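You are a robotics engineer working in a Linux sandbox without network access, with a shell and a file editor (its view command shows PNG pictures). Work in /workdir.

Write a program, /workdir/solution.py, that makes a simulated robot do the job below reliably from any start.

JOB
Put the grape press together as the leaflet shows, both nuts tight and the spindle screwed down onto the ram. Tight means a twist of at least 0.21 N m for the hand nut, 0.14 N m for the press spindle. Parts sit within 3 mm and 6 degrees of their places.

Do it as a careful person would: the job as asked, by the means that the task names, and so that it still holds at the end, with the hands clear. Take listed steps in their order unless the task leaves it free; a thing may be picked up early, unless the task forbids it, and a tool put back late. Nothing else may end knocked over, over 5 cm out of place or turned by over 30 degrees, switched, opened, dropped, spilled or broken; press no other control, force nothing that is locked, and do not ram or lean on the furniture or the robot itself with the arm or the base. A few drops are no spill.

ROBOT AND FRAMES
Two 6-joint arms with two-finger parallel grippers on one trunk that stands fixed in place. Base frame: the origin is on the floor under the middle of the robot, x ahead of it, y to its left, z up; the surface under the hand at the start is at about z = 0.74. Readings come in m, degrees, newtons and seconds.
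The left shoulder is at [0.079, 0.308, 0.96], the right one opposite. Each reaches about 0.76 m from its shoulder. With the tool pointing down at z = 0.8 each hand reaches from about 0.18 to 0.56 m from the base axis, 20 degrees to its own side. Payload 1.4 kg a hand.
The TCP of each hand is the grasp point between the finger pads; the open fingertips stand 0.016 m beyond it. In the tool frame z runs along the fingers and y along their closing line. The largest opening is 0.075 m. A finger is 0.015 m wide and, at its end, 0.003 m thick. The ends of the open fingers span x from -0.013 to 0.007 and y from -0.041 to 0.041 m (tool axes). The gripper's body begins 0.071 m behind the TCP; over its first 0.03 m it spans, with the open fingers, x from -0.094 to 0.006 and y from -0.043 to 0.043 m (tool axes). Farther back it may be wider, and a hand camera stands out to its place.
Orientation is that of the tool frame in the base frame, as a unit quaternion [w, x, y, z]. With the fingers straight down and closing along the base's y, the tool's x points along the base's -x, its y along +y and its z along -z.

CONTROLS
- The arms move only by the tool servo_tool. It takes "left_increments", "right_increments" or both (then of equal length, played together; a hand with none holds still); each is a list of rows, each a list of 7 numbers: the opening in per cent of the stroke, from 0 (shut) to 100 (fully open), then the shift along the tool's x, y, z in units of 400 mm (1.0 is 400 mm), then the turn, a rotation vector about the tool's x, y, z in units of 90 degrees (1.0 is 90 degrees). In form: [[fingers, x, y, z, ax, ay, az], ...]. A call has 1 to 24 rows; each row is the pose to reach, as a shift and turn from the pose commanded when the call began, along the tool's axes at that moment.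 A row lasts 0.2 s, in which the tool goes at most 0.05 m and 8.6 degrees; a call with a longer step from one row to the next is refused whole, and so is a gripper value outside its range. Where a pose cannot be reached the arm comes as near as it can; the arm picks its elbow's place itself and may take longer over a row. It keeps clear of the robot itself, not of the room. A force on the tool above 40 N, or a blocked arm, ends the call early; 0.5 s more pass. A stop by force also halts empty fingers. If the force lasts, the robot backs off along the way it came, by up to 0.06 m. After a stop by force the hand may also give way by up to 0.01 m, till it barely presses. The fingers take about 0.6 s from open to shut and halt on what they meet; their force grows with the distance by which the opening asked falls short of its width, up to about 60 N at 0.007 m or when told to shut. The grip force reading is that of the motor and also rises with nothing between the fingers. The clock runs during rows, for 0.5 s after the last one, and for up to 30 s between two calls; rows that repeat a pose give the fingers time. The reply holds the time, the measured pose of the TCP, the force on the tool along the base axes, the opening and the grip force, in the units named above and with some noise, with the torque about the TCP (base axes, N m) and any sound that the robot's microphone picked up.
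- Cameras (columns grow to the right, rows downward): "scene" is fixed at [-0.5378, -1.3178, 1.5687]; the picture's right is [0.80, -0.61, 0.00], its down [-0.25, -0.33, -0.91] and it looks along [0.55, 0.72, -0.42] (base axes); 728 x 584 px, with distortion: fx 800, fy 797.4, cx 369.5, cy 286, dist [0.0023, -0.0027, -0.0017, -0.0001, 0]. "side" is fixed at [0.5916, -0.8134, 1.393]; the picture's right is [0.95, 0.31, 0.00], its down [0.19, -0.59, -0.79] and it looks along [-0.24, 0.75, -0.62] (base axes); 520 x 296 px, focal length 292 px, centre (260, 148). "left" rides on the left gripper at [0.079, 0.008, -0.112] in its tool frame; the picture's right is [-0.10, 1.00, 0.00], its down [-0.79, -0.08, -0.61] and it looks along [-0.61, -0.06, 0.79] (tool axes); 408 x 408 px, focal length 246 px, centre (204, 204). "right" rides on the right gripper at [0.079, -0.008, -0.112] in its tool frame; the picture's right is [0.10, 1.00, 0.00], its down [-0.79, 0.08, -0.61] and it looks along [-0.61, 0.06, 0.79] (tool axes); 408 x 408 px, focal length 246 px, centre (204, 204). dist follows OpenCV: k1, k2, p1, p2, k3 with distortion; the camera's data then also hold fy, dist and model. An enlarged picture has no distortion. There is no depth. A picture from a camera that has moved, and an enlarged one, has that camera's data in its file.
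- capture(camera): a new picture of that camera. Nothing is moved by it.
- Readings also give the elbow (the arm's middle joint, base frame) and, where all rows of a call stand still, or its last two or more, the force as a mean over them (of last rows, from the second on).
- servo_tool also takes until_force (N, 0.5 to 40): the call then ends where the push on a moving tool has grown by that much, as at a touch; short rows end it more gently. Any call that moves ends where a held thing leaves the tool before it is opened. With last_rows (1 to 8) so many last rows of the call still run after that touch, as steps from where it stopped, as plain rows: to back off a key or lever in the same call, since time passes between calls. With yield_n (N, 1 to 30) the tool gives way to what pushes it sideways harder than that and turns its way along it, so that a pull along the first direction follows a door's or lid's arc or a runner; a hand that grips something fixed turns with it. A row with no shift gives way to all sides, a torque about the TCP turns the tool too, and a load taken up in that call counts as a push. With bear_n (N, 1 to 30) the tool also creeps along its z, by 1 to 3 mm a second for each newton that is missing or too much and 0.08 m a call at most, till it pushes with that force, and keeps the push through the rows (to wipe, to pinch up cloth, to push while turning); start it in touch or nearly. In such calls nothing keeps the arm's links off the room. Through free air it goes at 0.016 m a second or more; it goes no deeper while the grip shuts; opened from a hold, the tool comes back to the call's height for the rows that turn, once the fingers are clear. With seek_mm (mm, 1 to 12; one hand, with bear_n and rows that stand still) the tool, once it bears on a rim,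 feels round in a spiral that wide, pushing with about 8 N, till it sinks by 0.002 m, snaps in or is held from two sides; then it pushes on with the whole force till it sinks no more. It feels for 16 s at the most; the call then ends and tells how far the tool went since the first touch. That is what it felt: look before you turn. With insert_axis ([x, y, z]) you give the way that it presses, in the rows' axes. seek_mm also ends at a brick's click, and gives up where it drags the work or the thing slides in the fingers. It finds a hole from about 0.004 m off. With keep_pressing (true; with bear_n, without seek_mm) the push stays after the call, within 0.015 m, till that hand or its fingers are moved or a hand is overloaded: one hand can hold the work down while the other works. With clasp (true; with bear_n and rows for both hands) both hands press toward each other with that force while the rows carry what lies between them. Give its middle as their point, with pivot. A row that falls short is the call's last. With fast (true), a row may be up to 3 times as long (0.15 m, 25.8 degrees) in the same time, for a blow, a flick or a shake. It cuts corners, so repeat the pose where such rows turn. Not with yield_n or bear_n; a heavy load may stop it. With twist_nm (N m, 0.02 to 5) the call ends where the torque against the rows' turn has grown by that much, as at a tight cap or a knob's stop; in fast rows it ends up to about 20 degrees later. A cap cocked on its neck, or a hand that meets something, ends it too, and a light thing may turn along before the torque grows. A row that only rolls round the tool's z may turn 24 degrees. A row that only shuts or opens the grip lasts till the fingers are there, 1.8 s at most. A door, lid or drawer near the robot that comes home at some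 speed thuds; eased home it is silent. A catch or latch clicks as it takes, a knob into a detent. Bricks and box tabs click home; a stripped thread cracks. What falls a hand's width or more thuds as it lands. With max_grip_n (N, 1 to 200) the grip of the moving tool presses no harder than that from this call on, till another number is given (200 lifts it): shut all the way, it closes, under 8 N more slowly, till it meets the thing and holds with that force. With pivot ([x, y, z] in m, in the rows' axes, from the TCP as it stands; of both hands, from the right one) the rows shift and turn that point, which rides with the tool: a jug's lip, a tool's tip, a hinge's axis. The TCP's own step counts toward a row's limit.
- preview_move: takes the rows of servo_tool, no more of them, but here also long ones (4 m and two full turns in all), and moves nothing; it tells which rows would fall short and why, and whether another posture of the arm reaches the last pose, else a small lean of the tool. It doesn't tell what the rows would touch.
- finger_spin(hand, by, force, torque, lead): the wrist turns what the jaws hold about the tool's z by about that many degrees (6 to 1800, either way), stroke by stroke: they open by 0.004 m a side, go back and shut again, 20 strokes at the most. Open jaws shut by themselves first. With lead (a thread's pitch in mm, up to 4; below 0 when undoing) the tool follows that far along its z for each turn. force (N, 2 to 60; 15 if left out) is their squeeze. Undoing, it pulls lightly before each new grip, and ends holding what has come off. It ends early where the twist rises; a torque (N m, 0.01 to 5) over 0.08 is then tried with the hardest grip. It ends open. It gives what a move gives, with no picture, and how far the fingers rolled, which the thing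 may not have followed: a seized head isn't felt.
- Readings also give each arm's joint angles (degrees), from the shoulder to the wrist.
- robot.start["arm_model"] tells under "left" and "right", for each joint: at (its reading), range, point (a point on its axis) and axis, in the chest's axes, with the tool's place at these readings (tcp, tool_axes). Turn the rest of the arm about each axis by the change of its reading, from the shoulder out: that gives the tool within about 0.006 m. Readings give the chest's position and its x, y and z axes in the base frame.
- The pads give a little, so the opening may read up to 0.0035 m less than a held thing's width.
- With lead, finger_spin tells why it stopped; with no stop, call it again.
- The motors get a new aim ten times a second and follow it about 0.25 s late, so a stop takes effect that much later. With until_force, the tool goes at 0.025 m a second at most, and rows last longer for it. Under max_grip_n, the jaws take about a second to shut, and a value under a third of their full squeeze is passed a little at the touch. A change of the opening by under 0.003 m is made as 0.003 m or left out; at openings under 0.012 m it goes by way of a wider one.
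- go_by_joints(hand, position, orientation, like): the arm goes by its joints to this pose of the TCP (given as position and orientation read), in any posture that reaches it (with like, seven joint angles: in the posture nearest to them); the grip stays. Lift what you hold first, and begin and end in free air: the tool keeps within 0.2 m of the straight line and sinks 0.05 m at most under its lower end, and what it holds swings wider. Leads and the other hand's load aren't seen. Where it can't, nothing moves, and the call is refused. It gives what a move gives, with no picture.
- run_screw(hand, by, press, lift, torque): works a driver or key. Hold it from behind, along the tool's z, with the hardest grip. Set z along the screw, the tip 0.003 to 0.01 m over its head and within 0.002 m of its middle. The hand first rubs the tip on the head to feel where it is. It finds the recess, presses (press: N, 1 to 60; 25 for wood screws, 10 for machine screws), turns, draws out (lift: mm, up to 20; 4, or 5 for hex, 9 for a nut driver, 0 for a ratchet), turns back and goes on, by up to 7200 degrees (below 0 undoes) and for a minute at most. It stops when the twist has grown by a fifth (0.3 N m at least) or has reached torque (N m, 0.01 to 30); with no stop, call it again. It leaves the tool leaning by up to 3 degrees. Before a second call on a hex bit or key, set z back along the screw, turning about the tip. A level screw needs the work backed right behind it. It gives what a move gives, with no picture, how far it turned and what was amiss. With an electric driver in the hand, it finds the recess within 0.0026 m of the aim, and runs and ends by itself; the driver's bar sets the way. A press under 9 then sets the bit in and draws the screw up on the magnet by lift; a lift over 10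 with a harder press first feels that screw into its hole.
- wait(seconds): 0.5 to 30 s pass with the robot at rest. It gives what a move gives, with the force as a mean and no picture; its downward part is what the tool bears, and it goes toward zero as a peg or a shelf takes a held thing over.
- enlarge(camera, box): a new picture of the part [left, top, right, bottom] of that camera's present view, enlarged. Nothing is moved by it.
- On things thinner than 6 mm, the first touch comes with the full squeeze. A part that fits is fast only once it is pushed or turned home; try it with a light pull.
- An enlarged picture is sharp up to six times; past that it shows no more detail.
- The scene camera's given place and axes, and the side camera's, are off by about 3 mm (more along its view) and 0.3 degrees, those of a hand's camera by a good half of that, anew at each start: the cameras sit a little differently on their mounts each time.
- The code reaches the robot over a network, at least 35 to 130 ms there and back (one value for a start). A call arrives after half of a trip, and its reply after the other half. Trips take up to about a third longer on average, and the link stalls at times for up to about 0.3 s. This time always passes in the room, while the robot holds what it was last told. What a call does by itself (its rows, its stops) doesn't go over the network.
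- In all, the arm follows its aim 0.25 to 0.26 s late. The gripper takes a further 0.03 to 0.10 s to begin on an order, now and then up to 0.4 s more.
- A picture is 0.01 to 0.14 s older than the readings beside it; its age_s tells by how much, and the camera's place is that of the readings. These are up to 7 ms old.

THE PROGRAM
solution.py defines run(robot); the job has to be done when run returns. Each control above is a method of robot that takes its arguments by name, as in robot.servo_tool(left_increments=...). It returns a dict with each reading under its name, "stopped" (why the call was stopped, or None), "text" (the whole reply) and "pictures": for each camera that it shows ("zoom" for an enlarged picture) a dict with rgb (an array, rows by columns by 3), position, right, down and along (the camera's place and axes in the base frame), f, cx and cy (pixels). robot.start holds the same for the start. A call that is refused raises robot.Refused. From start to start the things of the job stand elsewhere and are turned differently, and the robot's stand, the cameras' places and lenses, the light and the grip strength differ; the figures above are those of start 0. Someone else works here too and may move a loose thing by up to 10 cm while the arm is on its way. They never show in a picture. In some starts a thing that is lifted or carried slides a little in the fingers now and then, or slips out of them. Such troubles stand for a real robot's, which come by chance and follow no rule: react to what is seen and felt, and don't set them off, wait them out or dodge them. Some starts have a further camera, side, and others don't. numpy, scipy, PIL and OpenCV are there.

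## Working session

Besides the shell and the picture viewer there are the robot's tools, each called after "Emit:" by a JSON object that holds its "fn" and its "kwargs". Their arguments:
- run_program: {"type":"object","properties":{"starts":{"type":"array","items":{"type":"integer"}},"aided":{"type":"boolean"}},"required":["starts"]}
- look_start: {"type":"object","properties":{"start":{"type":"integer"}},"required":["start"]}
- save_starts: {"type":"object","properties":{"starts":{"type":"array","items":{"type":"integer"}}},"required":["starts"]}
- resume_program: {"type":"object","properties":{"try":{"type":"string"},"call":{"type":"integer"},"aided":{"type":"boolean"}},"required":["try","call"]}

Start 0 reads:
time_s: 0.0
left_position: [0.294, 0.4162, 1.0104]
left_orientation: [0.0, 0.0, 1.0, 0.005]
left_ft_force: [0.2, -0.2, -0.6]
left_ft_torque: [0.02, -0.04, -0.01]
left_opening: 0.075
left_grasp_force: 0.1
left_joint angles: [-22.4, 6.5, 0.0, 90.8, 82.5, 90.6, -22.3]
left_elbow: [0.1059, 0.319, 1.222]
right_position: [0.2879, -0.1676, 1.004]
right_orientation: [-0.001, -0.002, 1.0, 0.003]
right_ft_force: [0.4, 0.7, 0.6]
right_ft_torque: [0.0, 0.0, -0.01]
right_opening: 0.075
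right_grasp_force: 0.1
right_joint angles: [25.8, 6.8, 0.0, 91.9, 81.2, 89.6, 25.6]
right_elbow: [0.106, -0.2779, 1.2221]
chest position: [0.0, -0.0, 0.96]
chest axes: [[1.0, -0.0002, 0.0], [0.0002, 1.0, 0.0], [0.0, 0.0, 1.0]]
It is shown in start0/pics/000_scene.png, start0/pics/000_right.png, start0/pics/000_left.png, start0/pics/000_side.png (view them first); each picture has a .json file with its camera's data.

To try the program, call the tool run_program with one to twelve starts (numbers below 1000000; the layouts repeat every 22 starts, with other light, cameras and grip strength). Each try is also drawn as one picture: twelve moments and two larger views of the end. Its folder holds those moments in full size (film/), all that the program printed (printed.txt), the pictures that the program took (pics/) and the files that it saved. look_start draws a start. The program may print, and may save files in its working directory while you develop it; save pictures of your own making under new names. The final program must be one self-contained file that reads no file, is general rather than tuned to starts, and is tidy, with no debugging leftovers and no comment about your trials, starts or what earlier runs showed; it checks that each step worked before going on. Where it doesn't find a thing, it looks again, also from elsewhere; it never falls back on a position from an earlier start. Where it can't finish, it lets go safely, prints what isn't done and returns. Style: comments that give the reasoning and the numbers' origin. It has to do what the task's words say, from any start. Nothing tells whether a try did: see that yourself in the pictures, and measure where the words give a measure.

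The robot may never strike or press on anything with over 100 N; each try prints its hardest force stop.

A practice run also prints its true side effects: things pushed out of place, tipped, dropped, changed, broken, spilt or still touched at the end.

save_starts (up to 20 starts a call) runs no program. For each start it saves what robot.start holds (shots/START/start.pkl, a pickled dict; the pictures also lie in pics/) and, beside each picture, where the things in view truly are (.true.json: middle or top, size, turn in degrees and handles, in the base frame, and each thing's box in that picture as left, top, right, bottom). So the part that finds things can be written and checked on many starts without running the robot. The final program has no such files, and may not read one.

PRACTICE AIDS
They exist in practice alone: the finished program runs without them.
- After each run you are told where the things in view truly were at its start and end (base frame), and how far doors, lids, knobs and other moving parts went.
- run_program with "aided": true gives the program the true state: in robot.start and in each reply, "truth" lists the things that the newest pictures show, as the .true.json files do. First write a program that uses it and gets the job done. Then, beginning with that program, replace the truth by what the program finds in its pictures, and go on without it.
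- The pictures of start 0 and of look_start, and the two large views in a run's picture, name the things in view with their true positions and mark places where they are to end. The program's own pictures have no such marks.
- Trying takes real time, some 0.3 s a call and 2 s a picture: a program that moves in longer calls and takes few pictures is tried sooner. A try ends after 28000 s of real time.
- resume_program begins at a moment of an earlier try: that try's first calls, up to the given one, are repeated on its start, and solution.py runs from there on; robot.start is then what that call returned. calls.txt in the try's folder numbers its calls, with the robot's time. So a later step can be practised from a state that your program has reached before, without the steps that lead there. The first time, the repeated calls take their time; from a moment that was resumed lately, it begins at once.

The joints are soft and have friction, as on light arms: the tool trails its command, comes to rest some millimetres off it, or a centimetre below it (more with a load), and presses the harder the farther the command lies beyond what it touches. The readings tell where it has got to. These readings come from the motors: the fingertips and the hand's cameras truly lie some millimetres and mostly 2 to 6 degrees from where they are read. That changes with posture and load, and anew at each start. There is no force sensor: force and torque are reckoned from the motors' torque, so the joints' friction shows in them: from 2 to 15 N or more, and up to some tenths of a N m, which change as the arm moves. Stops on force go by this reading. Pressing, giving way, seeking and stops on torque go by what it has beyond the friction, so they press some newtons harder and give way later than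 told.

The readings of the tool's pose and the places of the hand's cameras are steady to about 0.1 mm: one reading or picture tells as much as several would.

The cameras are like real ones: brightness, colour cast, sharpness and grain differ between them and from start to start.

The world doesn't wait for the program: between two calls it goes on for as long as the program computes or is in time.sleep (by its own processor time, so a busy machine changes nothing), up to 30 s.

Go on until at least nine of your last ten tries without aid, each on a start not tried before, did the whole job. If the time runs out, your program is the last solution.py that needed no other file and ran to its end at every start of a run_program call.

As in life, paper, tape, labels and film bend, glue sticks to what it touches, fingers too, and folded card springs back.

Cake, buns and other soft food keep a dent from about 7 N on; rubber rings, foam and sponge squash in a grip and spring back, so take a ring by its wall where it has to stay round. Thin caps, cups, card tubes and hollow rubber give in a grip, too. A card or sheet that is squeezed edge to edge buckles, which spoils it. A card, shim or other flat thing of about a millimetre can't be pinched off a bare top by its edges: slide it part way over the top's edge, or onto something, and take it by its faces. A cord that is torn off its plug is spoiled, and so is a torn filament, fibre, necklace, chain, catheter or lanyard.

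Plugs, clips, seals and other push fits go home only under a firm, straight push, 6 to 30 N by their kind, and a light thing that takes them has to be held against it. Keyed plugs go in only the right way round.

```bash
cd /workdir; ls -laR . | head -50; for f in start0/pics/*.json; do echo $f; cat $f; echo; done; nproc; free -g; python3 -c "import cv2, scipy, numpy; print(cv2.__version__, scipy.__version__, numpy.__version__)"; python3 --version
```

```text
.:
total 16
drwxr-xr-x  4 agent agent 4096 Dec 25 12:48 .
drwxr-xr-x 22 root  root  4096 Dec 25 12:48 ..
drwxr-xr-x  2 agent agent 4096 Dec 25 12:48 pics
drwxr-xr-x  3 agent agent 4096 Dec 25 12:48 start0

./pics:
total 8
drwxr-xr-x 2 agent agent 4096 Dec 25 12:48 .
drwxr-xr-x 4 agent agent 4096 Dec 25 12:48 ..

./start0:
total 12
drwxr-xr-x 3 agent agent 4096 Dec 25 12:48 .
drwxr-xr-x 4 agent agent 4096 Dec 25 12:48 ..
drwxr-xr-x 2 agent agent 4096 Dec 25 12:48 pics

./start0/pics:
total 1280
drwxr-xr-x 2 agent agent   4096 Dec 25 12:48 .
drwxr-xr-x 3 agent agent   4096 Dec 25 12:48 ..
-rw-r--r-- 1 agent agent    197 Jan  1  1970 000_left.json
-rw-r--r-- 1 agent agent 272132 Jan  1  1970 000_left.png
-rw-r--r-- 1 agent agent    198 Jan  1  1970 000_right.json
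-rw-r--r-- 1 agent agent 206480 Jan  1  1970 000_right.png
-rw-r--r-- 1 agent agent    279 Jan  1  1970 000_scene.json
-rw-r--r-- 1 agent agent 521032 Jan  1  1970 000_scene.png
-rw-r--r-- 1 agent agent    197 Jan  1  1970 000_side.json
-rw-r--r-- 1 agent agent 274929 Jan  1  1970 000_side.png
start0/pics/000_left.json
{"position": [0.215, 0.4226, 1.1215], "right": [0.0975, 0.9952, 0.012], "down": [0.7874, -0.0845, 0.6106], "along": [0.6087, -0.0501, -0.7918], "f": 246.2, "cx": 204.0, "cy": 204.0, "age_s": 0.045}
start0/pics/000_right.json
{"position": [0.2091, -0.1758, 1.117], "right": [-0.0993, 0.9951, 0.0079], "down": [0.7881, 0.0738, 0.6111], "along": [0.6075, 0.0669, -0.7915], "f": 246.2, "cx": 204.0, "cy": 204.0, "age_s": 0.048}
start0/pics/000_scene.json
{"position": [-0.5378, -1.3178, 1.5687], "right": [0.7961, -0.6052, 0.0], "down": [-0.2523, -0.3319, -0.909], "along": [0.5501, 0.7236, -0.4169], "f": 800.0, "cx": 369.5, "cy": 286.0, "fy": 797.4, "dist": [0.0023, -0.0027, -0.0017, -0.0001, 0], "model": "radial", "age_s": 0.086}
start0/pics/000_side.json
{"position": [0.5916, -0.8134, 1.393], "right": [0.9518, 0.3069, 0.0], "down": [0.1888, -0.5855, -0.7884], "along": [-0.2419, 0.7503, -0.6152], "f": 291.7, "cx": 260.0, "cy": 148.0, "age_s": 0.061}
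2
               total        used        free      shared  buff/cache   available
Mem:               3           0           3           0           0           3
Swap:              0           0           0
4.12.0 1.16.1 2.3.5
Python 3.13.15
```

View /workdir/start0/pics/000_scene.png

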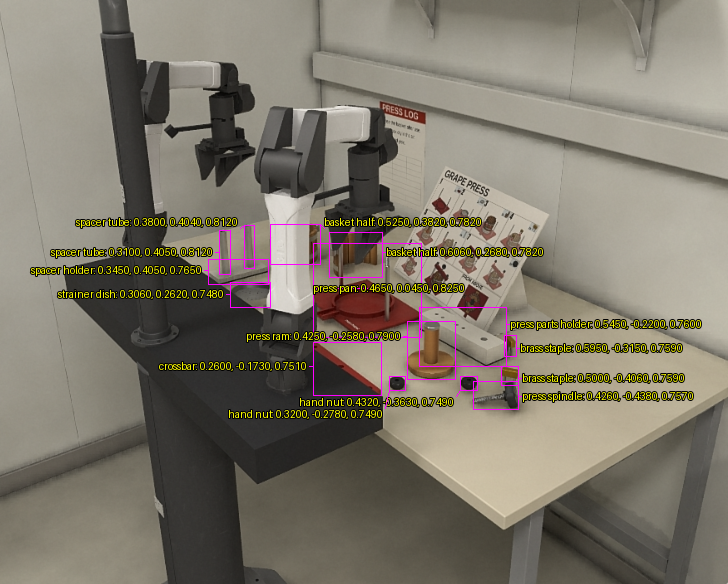

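View /workdir/start0/pics/000_right.png

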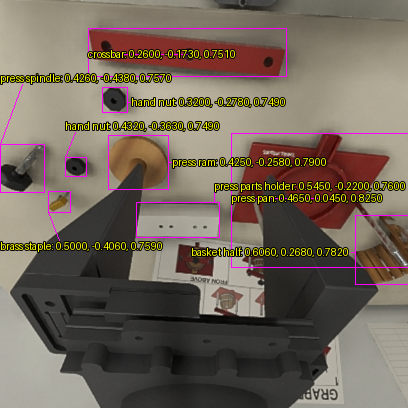

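View /workdir/start0/pics/000_left.png

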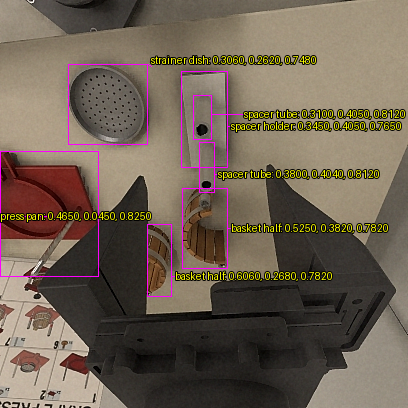

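View /workdir/start0/pics/000_side.png

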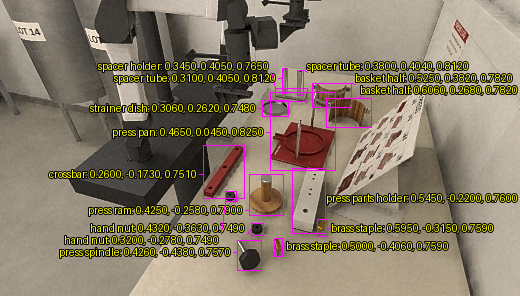

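Emit:
{"fn": "save_starts", "kwargs": {"starts": [0,1,2,3,4,5,6,7,8,9,10,11,12,13,14,15,16,17,18,19]}}

```text
shots/0: start.pkl, pics/000_scene.true.json, pics/000_right.true.json, pics/000_left.true.json, pics/000_side.true.json
shots/1: start.pkl, pics/000_scene.true.json, pics/000_right.true.json, pics/000_left.true.json, pics/000_side.true.json
shots/2: start.pkl, pics/000_scene.true.json, pics/000_right.true.json, pics/000_left.true.json, pics/000_side.true.json
shots/3: start.pkl, pics/000_scene.true.json, pics/000_right.true.json, pics/000_left.true.json, pics/000_side.true.json
shots/4: start.pkl, pics/000_scene.true.json, pics/000_right.true.json, pics/000_left.true.json, pics/000_side.true.json
shots/5: start.pkl, pics/000_scene.true.json, pics/000_right.true.json, pics/000_left.true.json, pics/000_side.true.json
shots/6: start.pkl, pics/000_scene.true.json, pics/000_right.true.json, pics/000_left.true.json, pics/000_side.true.json
shots/7: start.pkl, pics/000_scene.true.json, pics/000_right.true.json, pics/000_left.true.json, pics/000_side.true.json
shots/8: start.pkl, pics/000_scene.true.json, pics/000_right.true.json, pics/000_left.true.json, pics/000_side.true.json
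shots/9: start.pkl, pics/000_scene.true.json, pics/000_right.true.json, pics/000_left.true.json, pics/000_side.true.json
shots/10: start.pkl, pics/000_scene.true.json, pics/000_right.true.json, pics/000_left.true.json, pics/000_side.true.json
shots/11: start.pkl, pics/000_scene.true.json, pics/000_right.true.json, pics/000_left.true.json, pics/000_side.true.json
shots/12: start.pkl, pics/000_scene.true.json, pics/000_right.true.json, pics/000_left.true.json, pics/000_side.true.json
shots/13: start.pkl, pics/000_scene.true.json, pics/000_right.true.json, pics/000_left.true.json, pics/000_side.true.json
shots/14: start.pkl, pics/000_scene.true.json, pics/000_right.true.json, pics/000_left.true.json, pics/000_side.true.json
shots/15: start.pkl, pics/000_scene.true.json, pics/000_right.true.json, pics/000_left.true.json, pics/000_side.true.json
shots/16: start.pkl, pics/000_scene.true.json, pics/000_right.true.json, pics/000_left.true.json, pics/000_side.true.json
shots/17: start.pkl, pics/000_scene.true.json, pics/000_right.true.json, pics/000_left.true.json, pics/000_side.true.json
shots/18: start.pkl, pics/000_scene.true.json, pics/000_right.true.json, pics/000_left.true.json, pics/000_side.true.json
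shots/19: start.pkl, pics/000_scene.true.json, pics/000_right.true.json, pics/000_left.true.json, pics/000_side.true.json
```

```bash
cd /workdir; cat > solution.py <<'E'
import pickle
def run(robot):
    s=robot.start
    print({k:(v if k!='pictures' else None) for k,v in s.items()})
    r=robot.enlarge(camera='scene',box=[385,160,560,335])
    print(r['text'])
    r=robot.enlarge(camera='scene',box=[410,160,560,260])
    r=robot.enlarge(camera='scene',box=[390,220,540,330])
    r=robot.enlarge(camera='scene',box=[380,300,530,420])
    r=robot.enlarge(camera='scene',box=[300,220,440,360])
    r=robot.enlarge(camera='side',box=[260,60,400,200])
    r=robot.enlarge(camera='side',box=[200,150,340,290])
    r=robot.enlarge(camera='left',box=[140,170,260,300])
    r=robot.enlarge(camera='right',box=[0,80,180,260])
E
```

```text
(no output)
```

Emit:
{"fn": "run_program", "kwargs": {"starts": [0], "aided": true}}

```text
start 0: the program ran to its end; ended at 1 s after 9 calls; force stops 0; side effects: none; picture: runs/002_start0/film.png
truly, at the start (base frame, m): press pan middle [0.465, 0.045, 0.825], turned -95.0 degrees; strainer dish middle [0.306, 0.262, 0.748], turned 113.0 degrees; basket half middle [0.606, 0.268, 0.782], turned 91.0 degrees; basket half middle [0.525, 0.382, 0.782], turned -82.0 degrees; brass staple middle [0.595, -0.315, 0.759], turned 69.0 degrees; spacer tube middle [0.31, 0.405, 0.812], turned -91.0 degrees; brass staple middle [0.5, -0.406, 0.759], turned -59.0 degrees; spacer tube middle [0.38, 0.404, 0.812], turned -91.0 degrees; press ram middle [0.425, -0.258, 0.79], turned -30.0 degrees; crossbar middle [0.26, -0.173, 0.751], turned 88.0 degrees; hand nut middle [0.432, -0.363, 0.749], turned -130.0 degrees; hand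 nut middle [0.32, -0.278, 0.749], turned -118.0 degrees; press spindle middle [0.426, -0.438, 0.757], turned 75.0 degrees; spacer holder middle [0.345, 0.405, 0.765], turned -91.0 degrees; press parts holder middle [0.545, -0.22, 0.76], turned -90.0 degrees
truly, at the end (base frame, m): press pan middle [0.465, 0.045, 0.825], turned -95.0 degrees; strainer dish middle [0.306, 0.262, 0.748], turned 113.0 degrees; basket half middle [0.606, 0.268, 0.782], turned 91.0 degrees; basket half middle [0.525, 0.382, 0.782], turned -82.0 degrees; brass staple middle [0.595, -0.315, 0.759], turned 69.0 degrees; spacer tube middle [0.31, 0.405, 0.812], turned -91.0 degrees; brass staple middle [0.5, -0.406, 0.759], turned -59.0 degrees; spacer tube middle [0.38, 0.404, 0.812], turned -91.0 degrees; press ram middle [0.425, -0.258, 0.79], turned -30.0 degrees; crossbar middle [0.26, -0.173, 0.751], turned 88.0 degrees; hand nut middle [0.432, -0.363, 0.749], turned -130.0 degrees; hand nut middle [0.32, -0.278, 0.749], turned -118.0 degrees; press spindle middle [0.426, -0.438, 0.757], turned 75.0 degrees; spacer holder middle [0.345, 0.405, 0.765], turned -91.0 degrees; press parts holder middle [0.545, -0.22, 0.76], turned -90.0 degrees
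': 'press ram', 'centre': [0.425, -0.258, 0.79], 'size': [0.098, 0.098, 0.1], 'yaw': -30.0, 'tilt': 0, 'foot_top_z': [0.74, 0.84]}, {'name': 'crossbar', 'centre': [0.26, -0.173, 0.751], 'size': [0.236, 0.03, 0.022], 'yaw': 88.0, 'tilt': 0, 'foot_top_z': [0.74, 0.762]}, {'name': 'hand nut', 'centre': [0.432, -0.363, 0.749], 'size': [0.032, 0.032, 0.018], 'yaw': -130.0, 'tilt': 0, 'foot_top_z': [0.74, 0.758]}, {'name': 'hand nut', 'centre': [0.32, -0.278, 0.749], 'size': [0.032, 0.032, 0.018], 'yaw': -118.0, 'tilt': 0, 'foot_top_z': [0.74, 0.758]}, {'name': 'press spindle', 'centre': [0.426, -0.438, 0.757], 'size': [0.05, 0.05, 0.082], 'yaw': 75.0, 'tilt': 73, 'foot_top_z': [0.713, 0.801]}, {'name': 'spacer holder', 'centre': [0.345, 0.405, 0.765], 'size': [0.06, 0.14, 0.051], 'yaw': -91.0, 'tilt': 0, 'foot_top_z': [0.74, 0.791]}, {'name': 'press parts holder', 'centre': [0.545, -0.22, 0.76], 'size': [0.21, 0.055, 0.04], 'yaw': -90.0, 'tilt': 0, 'foot_top_z': [0.74, 0.78]}], 'pictures': None, 'arm_model': {'left': {'at': [-22.4, 6.47, 0.0, 90.81, 82.52, 90.57, -22.35], 'range': [[-148.0, 173.0], [-88.0, 118.0], [0.0, 0.0], [2.0, 175.0], [-88.0, 88.0], [2.0, 178.0], [-118.0, 118.0]], 'point': [[0.06, 0.3, -0.0409], [0.0785, 0.3076, 0.0], [0.0785, 0.3076, 0.0], [0.106, 0.3189, 0.2623], [0.3377, 0.4144, 0.2908], [0.3745, 0.4296, 0.2169], [0.3379, 0.4149, 0.1815]], 'axis': [[0.0, 0.0, -1.0], [-0.3811, 0.9245, 0.0], [0.0, 0.0, 0.0], [-0.3811, 0.9245, 0.0], [-0.3811, 0.9245, 0.0], [0.9245, 0.3811, 0.0035], [0.0006, -0.0105, 0.9999]], 'slides': [False, False, False, False, False, False, False], 'tcp': [0.2938, 0.4163, 0.0505], 'tool_axes': [[-1.0, -0.001, 0.0006], [-0.001, 0.9999, 0.0105], [-0.0006, 0.0105, -0.9999]]}, 'right': {'at': [25.79, 6.79, 0.0, 91.93, 81.24, 89.64, 25.62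], 'range': [[-148.0, 173.0], [-88.0, 118.0], [0.0, 0.0], [2.0, 175.0], [-88.0, 88.0], [2.0, 178.0], [-118.0, 118.0]], 'point': [[0.06, -0.3, -0.0409], [0.078, -0.2913, 0.0], [0.078, -0.2913, 0.0], [0.1061, -0.2777, 0.2622], [0.3323, -0.1684, 0.2843], [0.368, -0.1512, 0.2103], [0.3323, -0.1682, 0.175]], 'axis': [[0.0, 0.0, 1.0], [-0.435, 0.9004, 0.0], [0.0, 0.0, 0.0], [-0.435, 0.9004, 0.0], [-0.435, 0.9004, 0.0], [-0.9004, -0.435, -0.0006], [-0.0022, 0.006, -1.0]], 'slides': [False, False, False, False, False, False, False], 'tcp': [0.288, -0.1675, 0.0441], 'tool_axes': [[-1.0, -0.0028, 0.0022], [-0.0028, 1.0, 0.006], [-0.0022, 0.006, -1.0]]}}}
3.31 times; it has an f, cx and cy of its own
```

```bash
cd /workdir; ls -R runs/002_start0; cat runs/002_start0/calls.txt; head -c 5000 runs/002_start0/printed.txt; echo; cat shots/0/pics/000_side.true.json
```

```text
runs/002_start0:
calls.txt
film
film.png
pics
printed.txt
solution.py

runs/002_start0/film:
00_0s.png
01_0s.png
02_0s.png
03_0s.png
04_0s.png
05_0s.png
06_1s.png
07_1s.png
08_1s.png
09_1s.png
10_1s.png
11_1s.png

runs/002_start0/pics:
000_left.json
000_left.png
000_right.json
000_right.png
000_scene.json
000_scene.png
000_side.json
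000_side.png
001_zoom.json
001_zoom.png
002_zoom.json
002_zoom.png
003_zoom.json
003_zoom.png
004_zoom.json
004_zoom.png
005_zoom.json
005_zoom.png
006_zoom.json
006_zoom.png
007_zoom.json
007_zoom.png
008_zoom.json
008_zoom.png
009_zoom.json
009_zoom.png
1 0.1 s enlarge
2 0.2 s enlarge
3 0.3 s enlarge
4 0.4 s enlarge
5 0.5 s enlarge
6 0.6 s enlarge
7 0.7 s enlarge
8 0.8 s enlarge
9 0.8 s enlarge
{'stopped': None, 'text': 'time_s: 0.0\nleft_position: [0.294, 0.4162, 1.0104]\nleft_orientation: [0.0, 0.0, 1.0, 0.005]\nleft_ft_force: [0.2, -0.2, -0.6]\nleft_ft_torque: [0.02, -0.04, -0.01]\nleft_opening: 0.075\nleft_grasp_force: 0.1\nleft_joint angles: [-22.4, 6.5, 0.0, 90.8, 82.5, 90.6, -22.3]\nleft_elbow: [0.1059, 0.319, 1.222]\nright_position: [0.2879, -0.1676, 1.004]\nright_orientation: [-0.001, -0.002, 1.0, 0.003]\nright_ft_force: [0.4, 0.7, 0.6]\nright_ft_torque: [0.0, 0.0, -0.01]\nright_opening: 0.075\nright_grasp_force: 0.1\nright_joint angles: [25.8, 6.8, 0.0, 91.9, 81.2, 89.6, 25.6]\nright_elbow: [0.106, -0.2779, 1.2221]\nchest position: [0.0, -0.0, 0.96]\nchest axes: [[1.0, -0.0002, 0.0], [0.0002, 1.0, 0.0], [0.0, 0.0, 1.0]]', 'time_s': 0.0, 'left_position': [0.294, 0.4162, 1.0104], 'left_orientation': [0.0, 0.0, 1.0, 0.005], 'left_ft_force': [0.2, -0.2, -0.6], 'left_ft_torque': [0.02, -0.04, -0.01], 'left_opening': 0.075, 'left_grasp_force': 0.1, 'left_joint angles': [-22.4, 6.5, 0.0, 90.8, 82.5, 90.6, -22.3], 'left_elbow': [0.1059, 0.319, 1.222], 'right_position': [0.2879, -0.1676, 1.004], 'right_orientation': [-0.001, -0.002, 1.0, 0.003], 'right_ft_force': [0.4, 0.7, 0.6], 'right_ft_torque': [0.0, 0.0, -0.01], 'right_opening': 0.075, 'right_grasp_force': 0.1, 'right_joint angles': [25.8, 6.8, 0.0, 91.9, 81.2, 89.6, 25.6], 'right_elbow': [0.106, -0.2779, 1.2221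], 'chest position': [0.0, -0.0, 0.96], 'chest axes': [[1.0, -0.0002, 0.0], [0.0002, 1.0, 0.0], [0.0, 0.0, 1.0]], 'truth': [{'name': 'press pan', 'centre': [0.465, 0.045, 0.825], 'size': [0.244, 0.208, 0.17], 'yaw': -95.0, 'tilt': 0, 'foot_top_z': [0.74, 0.91]}, {'name': 'strainer dish', 'centre': [0.306, 0.262, 0.748], 'size': [0.11, 0.11, 0.017], 'yaw': 113.0, 'tilt': 0, 'foot_top_z': [0.74, 0.757]}, {'name': 'basket half', 'centre': [0.606, 0.268, 0.782], 'size': [0.063, 0.17, 0.085], 'yaw': 91.0, 'tilt': 0, 'foot_top_z': [0.74, 0.825]}, {'name': 'basket half', 'centre': [0.525, 0.382, 0.782], 'size': [0.063, 0.17, 0.085], 'yaw': -82.0, 'tilt': 0, 'foot_top_z': [0.74, 0.825]}, {'name': 'brass staple', 'centre': [0.595, -0.315, 0.759], 'size': [0.032, 0.012, 0.038], 'yaw': 69.0, 'tilt': 0, 'foot_top_z': [0.74, 0.778]}, {'name': 'spacer tube', 'centre': [0.31, 0.405, 0.812], 'size': [0.019, 0.019, 0.113], 'yaw': -91.0, 'tilt': 0, 'foot_top_z': [0.756, 0.869]}, {'name': 'brass staple', 'centre': [0.5, -0.406, 0.759], 'size': [0.032, 0.012, 0.038], 'yaw': -59.0, 'tilt': 0, 'foot_top_z': [0.74, 0.778]}, {'name': 'spacer tube', 'centre': [0.38, 0.404, 0.812], 'size': [0.019, 0.019, 0.113], 'yaw': -91.0, 'tilt': 0, 'foot_top_z': [0.756, 0.869]}, {'name': 'press ram', 'centre': [0.425, -0.258, 0.79], 'size': [0.098, 0.098, 0.1], 'yaw': -30.0, 'tilt': 0, 'foot_top_z': [0.74, 0.84]}, {'name': 'crossbar', 'centre': [0.26, -0.173, 0.751], 'size': [0.236, 0.03, 0.022], 'yaw': 88.0, 'tilt': 0, 'foot_top_z': [0.74, 0.762]}, {'name': 'hand nut', 'centre': [0.432, -0.363, 0.749], 'size': [0.032, 0.032, 0.018], 'yaw': -130.0, 'tilt': 0, 'foot_top_z': [0.74, 0.758]}, {'name': 'hand nut', 'centre': [0.32, -0.278, 0.749], 'size': [0.032, 0.032, 0.018], 'yaw': -118.0, 'tilt': 0, 'foot_top_z':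 [0.74, 0.758]}, {'name': 'press spindle', 'centre': [0.426, -0.438, 0.757], 'size': [0.05, 0.05, 0.082], 'yaw': 75.0, 'tilt': 73, 'foot_top_z': [0.713, 0.801]}, {'name': 'spacer holder', 'centre': [0.345, 0.405, 0.765], 'size': [0.06, 0.14, 0.051], 'yaw': -91.0, 'tilt': 0, 'foot_top_z': [0.74, 0.791]}, {'name': 'press parts holder', 'centre': [0.545, -0.22, 0.76], 'size': [0.21, 0.055, 0.04], 'yaw': -90.0, 'tilt': 0, 'foot_top_z': [0.74, 0.78]}], 'pictures': None, 'arm_model': {'left': {'at': [-22.4, 6.47, 0.0, 90.81, 82.52, 90.57, -22.35], 'range': [[-148.0, 173.0], [-88.0, 118.0], [0.0, 0.0], [2.0, 175.0], [-88.0, 88.0], [2.0, 178.0], [-118.0, 118.0]], 'point': [[0.06, 0.3, -0.0409], [0.0785, 0.3076, 0.0], [0.0785, 0.3076, 0.0], [0.106, 0.3189, 0.2623], [0.3377, 0.4144, 0.2908], [0.3745, 0.4296, 0.2169], [0.3379, 0.4149, 0.1815]], 'axis': [[0.0, 0.0, -1.0], [-0.3811, 0.9245, 0.0], [0.0, 0.0, 0.0], [-0.3811, 0.9245, 0.0], [-0.3811, 0.9245, 0.0], [0.9245, 0.3811, 0.0035], [0.0006, -0.0105, 0.9999]], 'slides': [False, False, False, False, False, False, False], 'tcp': [0.2938, 0.4163, 0.0505], 'tool_axes': [[-1.0, -0.001, 0.0006], [-0.001, 0.9999, 0.0105], [-0.0006, 0.0105, -0.9999]]}, 'right': {'at': [25.79, 6.79, 0.0, 91.93, 81.24, 89.64, 25.62], 'range': [[-148.0, 173.0], [-88.0, 118.0], [0.0, 0.0], [2.0, 175.0], [-88.0, 88.0], [2.0, 178.0], [-118.0, 118.0]], 'point': [[0.06, -0.3, -0.0409], [0.078, -0.2913, 0.0], [0.078, -0.2913, 0.0], [0.1061, -0.2777, 0.2622], [0.3323, -0.1684, 0.2843], [0.368, -0.1512, 0.2103], [0.3323, -0.1682, 0.175]], 'axis': [[0.0, 0.0, 1.0], [-0.435, 0.9004, 0.0], [0.0, 0.0, 0.0], [-0.435, 0.9004, 0.0], [-0.435, 0.9004, 0.0], [-0.9004, -0.435, -0.0006], [-0.0022, 0.006, -1.0]], 'slides': [False, False, False, False, False, False, False], 
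{"time_s": 0.0, "things": [{"name": "press pan", "centre": [0.465, 0.045, 0.825], "size": [0.244, 0.208, 0.17], "yaw": -95.0, "tilt": 0, "foot_top_z": [0.74, 0.91], "box": [270, 92, 335, 170]}, {"name": "strainer dish", "centre": [0.306, 0.262, 0.748], "size": [0.11, 0.11, 0.017], "yaw": 113.0, "tilt": 0, "foot_top_z": [0.74, 0.757], "box": [262, 100, 288, 116]}, {"name": "basket half", "centre": [0.606, 0.268, 0.782], "size": [0.063, 0.17, 0.085], "yaw": 91.0, "tilt": 0, "foot_top_z": [0.74, 0.825], "box": [326, 98, 371, 127]}, {"name": "basket half", "centre": [0.525, 0.382, 0.782], "size": [0.063, 0.17, 0.085], "yaw": -82.0, "tilt": 0, "foot_top_z": [0.74, 0.825], "box": [312, 83, 351, 107]}, {"name": "brass staple", "centre": [0.595, -0.315, 0.759], "size": [0.032, 0.012, 0.038], "yaw": 69.0, "tilt": 0, "foot_top_z": [0.74, 0.778], "box": [317, 219, 327, 236]}, {"name": "spacer tube", "centre": [0.31, 0.405, 0.812], "size": [0.019, 0.019, 0.113], "yaw": -91.0, "tilt": 0, "foot_top_z": [0.756, 0.869], "box": [282, 68, 287, 93]}, {"name": "brass staple", "centre": [0.5, -0.406, 0.759], "size": [0.032, 0.012, 0.038], "yaw": -59.0, "tilt": 0, "foot_top_z": [0.74, 0.778], "box": [274, 238, 282, 256]}, {"name": "spacer tube", "centre": [0.38, 0.404, 0.812], "size": [0.019, 0.019, 0.113], "yaw": -91.0, "tilt": 0, "foot_top_z": [0.756, 0.869], "box": [297, 70, 303, 95]}, {"name": "press ram", "centre": [0.425, -0.258, 0.79], "size": [0.098, 0.098, 0.1], "yaw": -30.0, "tilt": 0, "foot_top_z": [0.74, 0.84], "box": [249, 174, 283, 215]}, {"name": "crossbar", "centre": [0.26, -0.173, 0.751], "size": [0.236, 0.03, 0.022], "yaw": 88.0, "tilt": 0, "foot_top_z": [0.74, 0.762], "box": [203, 145, 244, 198]}, {"name": "hand nut", "centre": [0.432, -0.363, 0.749], "size": [0.032, 0.032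, 0.018], "yaw": -130.0, "tilt": 0, "foot_top_z": [0.74, 0.758], "box": [251, 223, 263, 235]}, {"name": "hand nut", "centre": [0.32, -0.278, 0.749], "size": [0.032, 0.032, 0.018], "yaw": -118.0, "tilt": 0, "foot_top_z": [0.74, 0.758], "box": [225, 191, 236, 201]}, {"name": "press spindle", "centre": [0.426, -0.438, 0.757], "size": [0.05, 0.05, 0.082], "yaw": 75.0, "tilt": 73, "foot_top_z": [0.713, 0.801], "box": [237, 240, 261, 270]}, {"name": "spacer holder", "centre": [0.345, 0.405, 0.765], "size": [0.06, 0.14, 0.051], "yaw": -91.0, "tilt": 0, "foot_top_z": [0.74, 0.791], "box": [275, 88, 307, 101]}, {"name": "press parts holder", "centre": [0.545, -0.22, 0.76], "size": [0.21, 0.055, 0.04], "yaw": -90.0, "tilt": 0, "foot_top_z": [0.74, 0.78], "box": [292, 168, 325, 233]}]}
```

View /workdir/runs/002_start0/pics/001_zoom.png

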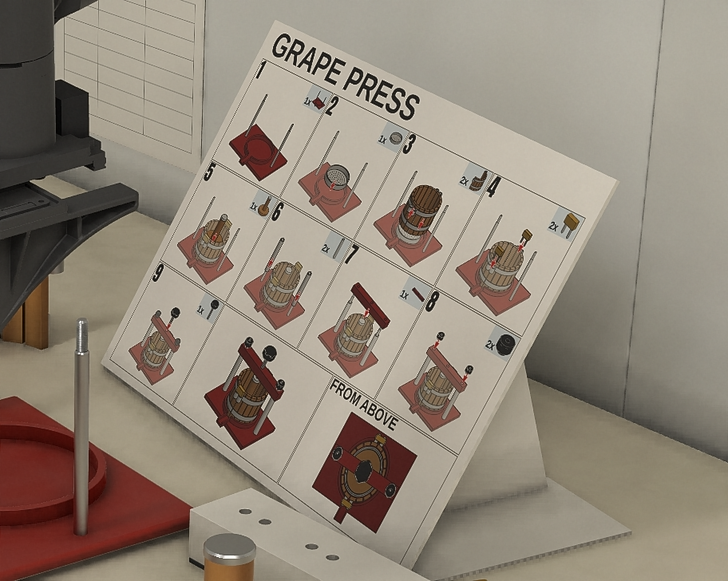

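View /workdir/runs/002_start0/pics/004_zoom.png

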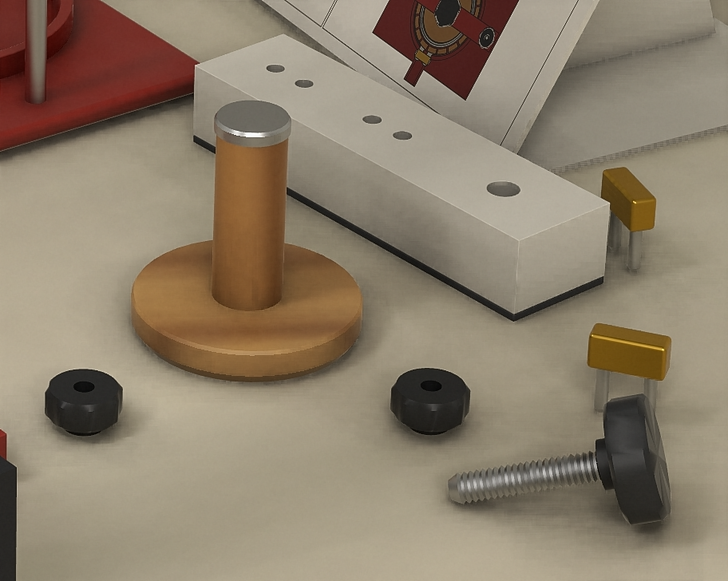

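View /workdir/runs/002_start0/pics/006_zoom.png

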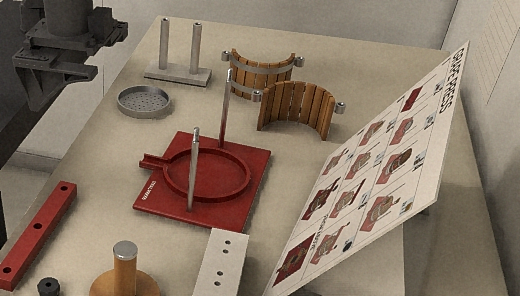

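View /workdir/runs/002_start0/film.png

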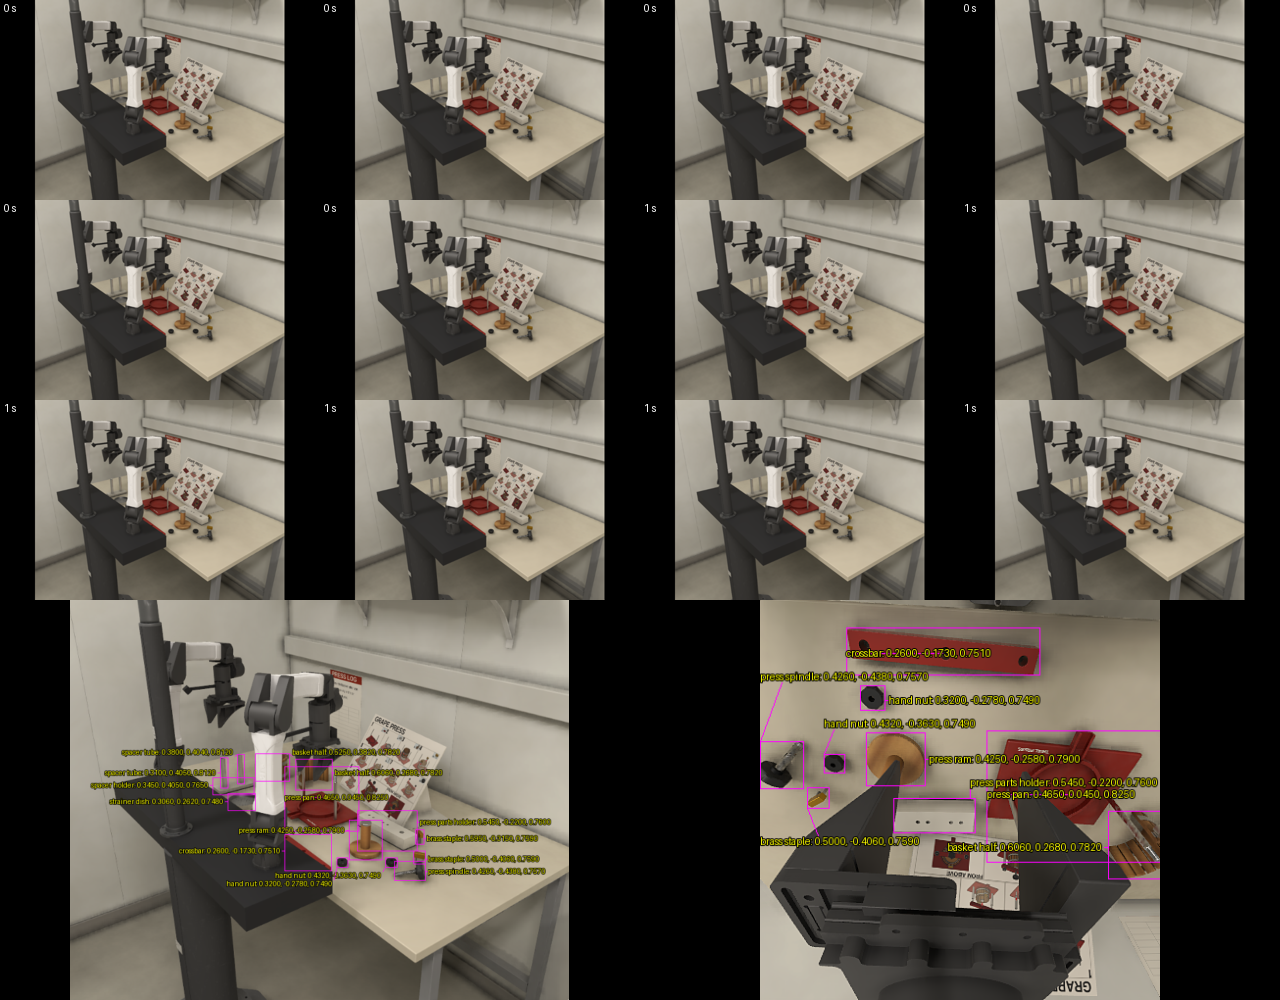

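```bash
cd /workdir; cat > /tmp/a.py <<'E'
import json,glob,pickle
for s in range(20):
    T={}
    fs=sorted(glob.glob(f'shots/{s}/pics/*.true.json'))
    for f in fs:
        for t in json.load(open(f))['things']:
            T[(t['name'],tuple(t['centre']))]=t
    st=pickle.load(open(f'shots/{s}/start.pkl','rb'))
    print('==',s,[f.split('_')[-1][:-10] for f in fs],st['left_position'],st['right_position'],st['chest position'],st['chest axes'][0], st['pictures']['scene']['position'])
    for k in sorted(T):
        t=T[k]; print('   ',t['name'],t['centre'],t['size'],t['yaw'],t['tilt'],t['foot_top_z'])
E
python3 /tmp/a.py | head -120
```

```text
== 0 ['left', 'right', 'scene', 'side'] [0.294, 0.4162, 1.0104] [0.2879, -0.1676, 1.004] [0.0, -0.0, 0.96] [1.0, -0.0002, 0.0] [-0.5378 -1.3178  1.5687]
    basket half [0.525, 0.382, 0.782] [0.063, 0.17, 0.085] -82.0 0 [0.74, 0.825]
    basket half [0.606, 0.268, 0.782] [0.063, 0.17, 0.085] 91.0 0 [0.74, 0.825]
    brass staple [0.5, -0.406, 0.759] [0.032, 0.012, 0.038] -59.0 0 [0.74, 0.778]
    brass staple [0.595, -0.315, 0.759] [0.032, 0.012, 0.038] 69.0 0 [0.74, 0.778]
    crossbar [0.26, -0.173, 0.751] [0.236, 0.03, 0.022] 88.0 0 [0.74, 0.762]
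    hand nut [0.32, -0.278, 0.749] [0.032, 0.032, 0.018] -118.0 0 [0.74, 0.758]
    hand nut [0.432, -0.363, 0.749] [0.032, 0.032, 0.018] -130.0 0 [0.74, 0.758]
    press pan [0.465, 0.045, 0.825] [0.244, 0.208, 0.17] -95.0 0 [0.74, 0.91]
    press parts holder [0.545, -0.22, 0.76] [0.21, 0.055, 0.04] -90.0 0 [0.74, 0.78]
    press ram [0.425, -0.258, 0.79] [0.098, 0.098, 0.1] -30.0 0 [0.74, 0.84]
    press spindle [0.426, -0.438, 0.757] [0.05, 0.05, 0.082] 75.0 73 [0.713, 0.801]
    spacer holder [0.345, 0.405, 0.765] [0.06, 0.14, 0.051] -91.0 0 [0.74, 0.791]
    spacer tube [0.31, 0.405, 0.812] [0.019, 0.019, 0.113] -91.0 0 [0.756, 0.869]
    spacer tube [0.38, 0.404, 0.812] [0.019, 0.019, 0.113] -91.0 0 [0.756, 0.869]
    strainer dish [0.306, 0.262, 0.748] [0.11, 0.11, 0.017] 113.0 0 [0.74, 0.757]
== 1 ['left', 'right', 'scene', 'side'] [0.2418, 0.4875, 0.9612] [0.2641, -0.0662, 0.9633] [0.0, -0.0001, 0.9601] [1.0, -0.0002, 0.0] [ 0.7514 -1.146   1.2483]
    basket half [0.476, 0.407, 0.782] [0.063, 0.17, 0.085] 89.0 0 [0.74, 0.825]
    basket half [0.525, 0.531, 0.782] [0.063, 0.17, 0.085] -124.0 0 [0.74, 0.825]
    brass staple [0.232, -0.048, 0.759] [0.032, 0.012, 0.038] -56.0 0 [0.74, 0.778]
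    brass staple [0.418, -0.121, 0.759] [0.032, 0.012, 0.038] 179.0 0 [0.74, 0.778]
    crossbar [0.418, -0.293, 0.751] [0.236, 0.03, 0.022] 107.0 0 [0.74, 0.762]
    hand nut [0.62, -0.066, 0.749] [0.032, 0.032, 0.018] 60.0 0 [0.74, 0.758]
    hand nut [0.655, 0.079, 0.749] [0.032, 0.032, 0.018] -88.0 0 [0.74, 0.758]
    press pan [0.413, 0.193, 0.825] [0.244, 0.208, 0.17] -80.0 0 [0.74, 0.91]
    press parts holder [0.545, -0.07, 0.76] [0.21, 0.055, 0.04] -90.0 0 [0.74, 0.78]
    press ram [0.363, -0.043, 0.79] [0.098, 0.098, 0.1] 86.0 0 [0.74, 0.84]
    press spindle [0.559, -0.228, 0.757] [0.05, 0.05, 0.082] 77.0 73 [0.721, 0.793]
    spacer holder [0.319, 0.602, 0.765] [0.06, 0.14, 0.051] -112.0 0 [0.74, 0.791]
    spacer tube [0.286, 0.615, 0.812] [0.019, 0.019, 0.113] -112.0 0 [0.756, 0.869]
    spacer tube [0.351, 0.589, 0.812] [0.019, 0.019, 0.113] -112.0 0 [0.756, 0.869]
    strainer dish [0.3, 0.421, 0.748] [0.11, 0.11, 0.017] -88.0 0 [0.74, 0.757]
== 2 ['left', 'right', 'scene', 'side'] [0.2365, 0.4959, 0.9621] [0.3245, -0.0835, 0.9641] [0.0001, -0.0, 0.96] [1.0, -0.0002, 0.0] [ 0.697  -0.7469  1.0906]
    basket half [0.608, 0.452, 0.782] [0.063, 0.17, 0.085] -78.0 0 [0.74, 0.825]
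    basket half [0.661, 0.584, 0.782] [0.063, 0.17, 0.085] 94.0 0 [0.74, 0.825]
    brass staple [0.596, -0.228, 0.746] [0.032, 0.012, 0.038] 170.0 90 [0.74, 0.752]
    brass staple [0.702, -0.055, 0.759] [0.032, 0.012, 0.038] -62.0 0 [0.74, 0.778]
    crossbar [0.327, 0.0, 0.751] [0.236, 0.03, 0.022] -100.0 0 [0.74, 0.762]
    hand nut [0.371, -0.207, 0.749] [0.032, 0.032, 0.018] 53.0 0 [0.74, 0.758]
    hand nut [0.673, -0.044, 0.749] [0.032, 0.032, 0.018] 150.0 0 [0.74, 0.758]
    press pan [0.551, 0.171, 0.825] [0.244, 0.208, 0.17] 174.0 0 [0.74, 0.91]
    press parts holder [0.576, -0.089, 0.76] [0.21, 0.055, 0.04] -82.0 0 [0.74, 0.78]
    press ram [0.444, -0.02, 0.79] [0.098, 0.098, 0.1] -171.0 0 [0.74, 0.84]
    press spindle [0.451, -0.245, 0.757] [0.05, 0.05, 0.082] -140.0 73 [0.712, 0.801]
    spacer holder [0.404, 0.569, 0.765] [0.06, 0.14, 0.051] -111.0 0 [0.74, 0.791]
    spacer tube [0.372, 0.582, 0.812] [0.019, 0.019, 0.113] -111.0 0 [0.756, 0.869]
    spacer tube [0.437, 0.557, 0.812] [0.019, 0.019, 0.113] -111.0 0 [0.756, 0.869]
    strainer dish [0.402, 0.399, 0.748] [0.11, 0.11, 0.017] 86.0 0 [0.74, 0.757]
== 3 ['left', 'right', 'scene', 'side'] [0.2385, 0.491, 0.9611] [0.2825, -0.4327, 0.961] [-0.0, -0.0001, 0.96] [1.0, 0.0, 0.0] [ 0.6275 -1.6317  1.18  ]
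    basket half [0.631, 0.351, 0.782] [0.063, 0.17, 0.085] 114.0 0 [0.74, 0.825]
    basket half [0.637, 0.526, 0.782] [0.063, 0.17, 0.085] -143.0 0 [0.74, 0.825]
    brass staple [0.584, -0.328, 0.759] [0.032, 0.012, 0.038] 93.0 0 [0.74, 0.778]
    brass staple [0.631, 0.231, 0.759] [0.032, 0.012, 0.038] -98.0 0 [0.74, 0.778]
    crossbar [0.333, 0.095, 0.751] [0.236, 0.03, 0.022] 74.0 0 [0.74, 0.762]
    hand nut [0.312, -0.104, 0.749] [0.032, 0.032, 0.018] -55.0 0 [0.74, 0.758]
    hand nut [0.364, -0.175, 0.749] [0.032, 0.032, 0.018] 170.0 0 [0.74, 0.758]
    press pan [0.501, 0.13, 0.825] [0.244, 0.208, 0.17] -90.0 0 [0.74, 0.91]
    press ram [0.49, -0.07, 0.79] [0.098, 0.098, 0.1] -92.0 0 [0.74, 0.84]
    press spindle [0.552, -0.195, 0.781] [0.05, 0.05, 0.082] 35.0 180 [0.74, 0.822]
    spacer holder [0.375, 0.483, 0.765] [0.06, 0.14, 0.051] -113.0 0 [0.74, 0.791]
    spacer tube [0.343, 0.497, 0.812] [0.019, 0.019, 0.113] -113.0 0 [0.756, 0.869]
    spacer tube [0.407, 0.47, 0.812] [0.019, 0.019, 0.113] -113.0 0 [0.756, 0.869]
    strainer dish [0.386, 0.334, 0.748] [0.11, 0.11, 0.017] -80.0 0 [0.74, 0.757]
== 4 ['left', 'right', 'scene', 'side'] [0.265, 0.4626, 0.9609] [0.3141, -0.116, 0.9634] [-0.0001, 0.0001, 0.9601] [1.0, -0.0002, 0.0] [ 0.6927 -0.947   1.1923]
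    basket half [0.539, 0.243, 0.782] [0.063, 0.17, 0.085] 87.0 0 [0.74, 0.825]
    basket half [0.59, 0.38, 0.782] [0.063, 0.17, 0.085] 93.0 0 [0.74, 0.825]
    brass staple [0.52, -0.02, 0.759] [0.032, 0.012, 0.038] -127.0 0 [0.74, 0.778]
    brass staple [0.526, 0.157, 0.759] [0.032, 0.012, 0.038] 179.0 0 [0.74, 0.778]
    crossbar [0.415, -0.429, 0.751] [0.236, 0.03, 0.022] 101.0 0 [0.74, 0.762]
    hand nut [0.284, -0.296, 0.749] [0.032, 0.032, 0.018] -114.0 0 [0.74, 0.758]
    hand nut [0.63, -0.288, 0.749] [0.032, 0.032, 0.018] 136.0 0 [0.74, 0.758]
    press pan [0.357, 0.02, 0.825] [0.244, 0.208, 0.17] -108.0 0 [0.74, 0.91]
    press parts holder [0.545, -0.22, 0.76] [0.21, 0.055, 0.04] -90.0 0 [0.74, 0.78]
    press ram [0.414, -0.223, 0.79] [0.098, 0.098, 0.1] -75.0 0 [0.74, 0.84]
    press spindle [0.64, 0.043, 0.757] [0.05, 0.05, 0.082] 91.0 73 [0.721, 0.793]
    spacer holder [0.344, 0.452, 0.765] [0.06, 0.14, 0.051] -78.0 0 [0.74, 0.791]
    spacer tube [0.31, 0.445, 0.812] [0.019, 0.019, 0.113] -78.0 0 [0.756, 0.869]
    spacer tube [0.378, 0.46, 0.812] [0.019, 0.019, 0.113] -78.0 0 [0.756, 0.869]
    strainer dish [0.324, 0.305, 0.748] [0.11, 0.11, 0.017] -84.0 0 [0.74, 0.757]
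== 5 ['left', 'right', 'scene', 'side'] [0.2598, 0.4711, 1.0111] [0.299, -0.1475, 0.9956] [-0.0, 0.0, 0.9598] [1.0, -0.0002, 0.0] [ 0.0286 -1.1469  1.2836]
    basket half [0.618, 0.572, 0.782] [0.063, 0.17, 0.085] -96.0 0 [0.74, 0.825]
    basket half [0.737, 0.273, 0.782] [0.063, 0.17, 0.085] -1.0 0 [0.74, 0.825]
    brass staple [0.402, -0.298, 0.759] [0.032, 0.012, 0.038] 42.0 0 [0.74, 0.778]
    brass staple [0.57, -0.302, 0.759] [0.032, 0.012, 0.038] -80.0 0 [0.74, 0.778]
    crossbar [0.371, -0.046, 0.751] [0.236, 0.03, 0.022] 89.0 0 [0.74, 0.762]
    hand nut [0.528, -0.203, 0.749] [0.032, 0.032, 0.018] 28.0 0 [0.74, 0.758]
    hand nut [0.667, -0.299, 0.749] [0.032, 0.032, 0.018] -72.0 0 [0.74, 0.758]
    press pan [0.566, 0.147, 0.825] [0.244, 0.208, 0.17] -91.0 0 [0.74, 0.91]
    press parts holder [0.645, -0.12, 0.76] [0.21, 0.055, 0.04] -90.0 0 [0.74, 0.78]
    press ram [0.494, -0.094, 0.79] [0.098, 0.098, 0.1] -48.0 0 [0.74, 0.84]
    press spindle [0.516, -0.399, 0.757] [0.05, 0.05, 0.082] 33.0 73 [0.721, 0.793]
    spacer holder [0.405, 0.559, 0.765] [0.06, 0.14, 0.051] -89.0 0 [0.74, 0.791]
    spacer tube [0.37, 0.558, 0.812] [0.019, 0.019, 0.113] -89.0 0 [0.756, 0.869]
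    spacer tube [0.44, 0.559, 0.812] [0.019, 0.019, 0.113] -89.0 0 [0.756, 0.869]
    strainer dish [0.498, 0.401, 0.748] [0.11, 0.11, 0.017] -25.0 0 [0.74, 0.757]
== 6 ['left', 'right', 'scene', 'side'] [0.2393, 0.4881, 1.0208] [0.281, -0.4321, 0.9604] [0.0001, 0.0, 0.96] [1.0, -0.0002, 0.0] [ 0.7694 -0.7703  1.2241]
    basket half [0.547, 0.455, 0.782] [0.063, 0.17, 0.085] 85.0 0 [0.74, 0.825]
    basket half [0.566, 0.623, 0.782] [0.063, 0.17, 0.085] 127.0 0 [0.74, 0.825]
    brass staple [0.373, -0.256, 0.759] [0.032, 0.012, 0.038] -19.0 0 [0.74, 0.778]
    brass staple [0.498, -0.237, 0.759] [0.032, 0.012, 0.038] -116.0 0 [0.74, 0.778]
    crossbar [0.269, -0.09, 0.751] [0.236, 0.03, 0.022] -86.0 0 [0.74, 0.762]
    hand nut [0.435, -0.155, 0.749] [0.032, 0.032, 0.018] -55.0 0 [0.74, 0.758]
    hand nut [0.495, 0.023, 0.749] [0.032, 0.032, 0.018] 30.0 0 [0.74, 0.758]
    press pan [0.479, 0.235, 0.825] [0.244, 0.208, 0.17] -86.0 0 [0.74, 0.91]
    press ram [0.382, -0.017, 0.79] [0.098, 0.098, 0.1] 81.0 0 [0.74, 0.84]
    press spindle [0.575, -0.209, 0.781] [0.05, 0.05, 0.082] -126.0 0 [0.74, 0.822]
    spacer holder [0.324, 0.567, 0.765] [0.06, 0.14, 0.051] -88.0 0 [0.74, 0.791]
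    spacer tube [0.289, 0.565, 0.812] [0.019, 0.019, 0.113] -88.0 0 [0.756, 0.869]
    spacer tube [0.359, 0.568, 0.812] [0.019, 0.019, 0.113] -88.0 0 [0.756, 0.869]
    strainer dish [0.307, 0.454, 0.748] [0.11, 0.11, 0.017] 169.0 0 [0.74, 0.757]
== 7 ['left', 'right', 'scene', 'side'] [0.2758, 0.4463, 0.9614] [0.3304, -0.2154, 0.997] [-0.0, -0.0001, 0.9599] [1.0, -0.0002, 0.0] [ 0.1686 -0.9104  1.2375]
    basket half [0.274, 0.531, 0.782] [0.063, 0.17, 0.085] -91.0 0 [0.74, 0.825]
    basket half [0.46, 0.282, 0.782] [0.063, 0.17, 0.085] -112.0 0 [0.74, 0.825]
    brass staple [0.409, -0.343, 0.759] [0.032, 0.012, 0.038] 150.0 0 [0.74, 0.778]
    brass staple [0.537, -0.021, 0.759] [0.032, 0.012, 0.038] 38.0 0 [0.74, 0.778]
    crossbar [0.251, -0.251, 0.751] [0.236, 0.03, 0.022] -71.0 0 [0.74, 0.762]
    hand nut [0.352, -0.391, 0.749] [0.032, 0.032, 0.018] 44.0 0 [0.74, 0.758]
    hand nut [0.395, -0.464, 0.749] [0.032, 0.032, 0.018] 103.0 0 [0.74, 0.758]
    press pan [0.341, 0.064, 0.825] [0.244, 0.208, 0.17] 9.0 0 [0.74, 0.91]
    press parts holder [0.495, -0.22, 0.76] [0.21, 0.055, 0.04] -90.0 0 [0.74, 0.78]Traceback (most recent call last):
  File "/tmp/a.py", line 11, in <module>
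    t=T[k]; print('   ',t['name'],t['centre'],t['size'],t['yaw'],t['tilt'],t['foot_top_z'])
            ~~~~~^^^^^^^^^^^^^^^^^^^^^^^^^^^^^^^^^^^^^^^^^^^^^^^^^^^^^^^^^^^^^^^^^^^^^^^^^^
BrokenPipeError: [Errno 32] Broken pipe
```

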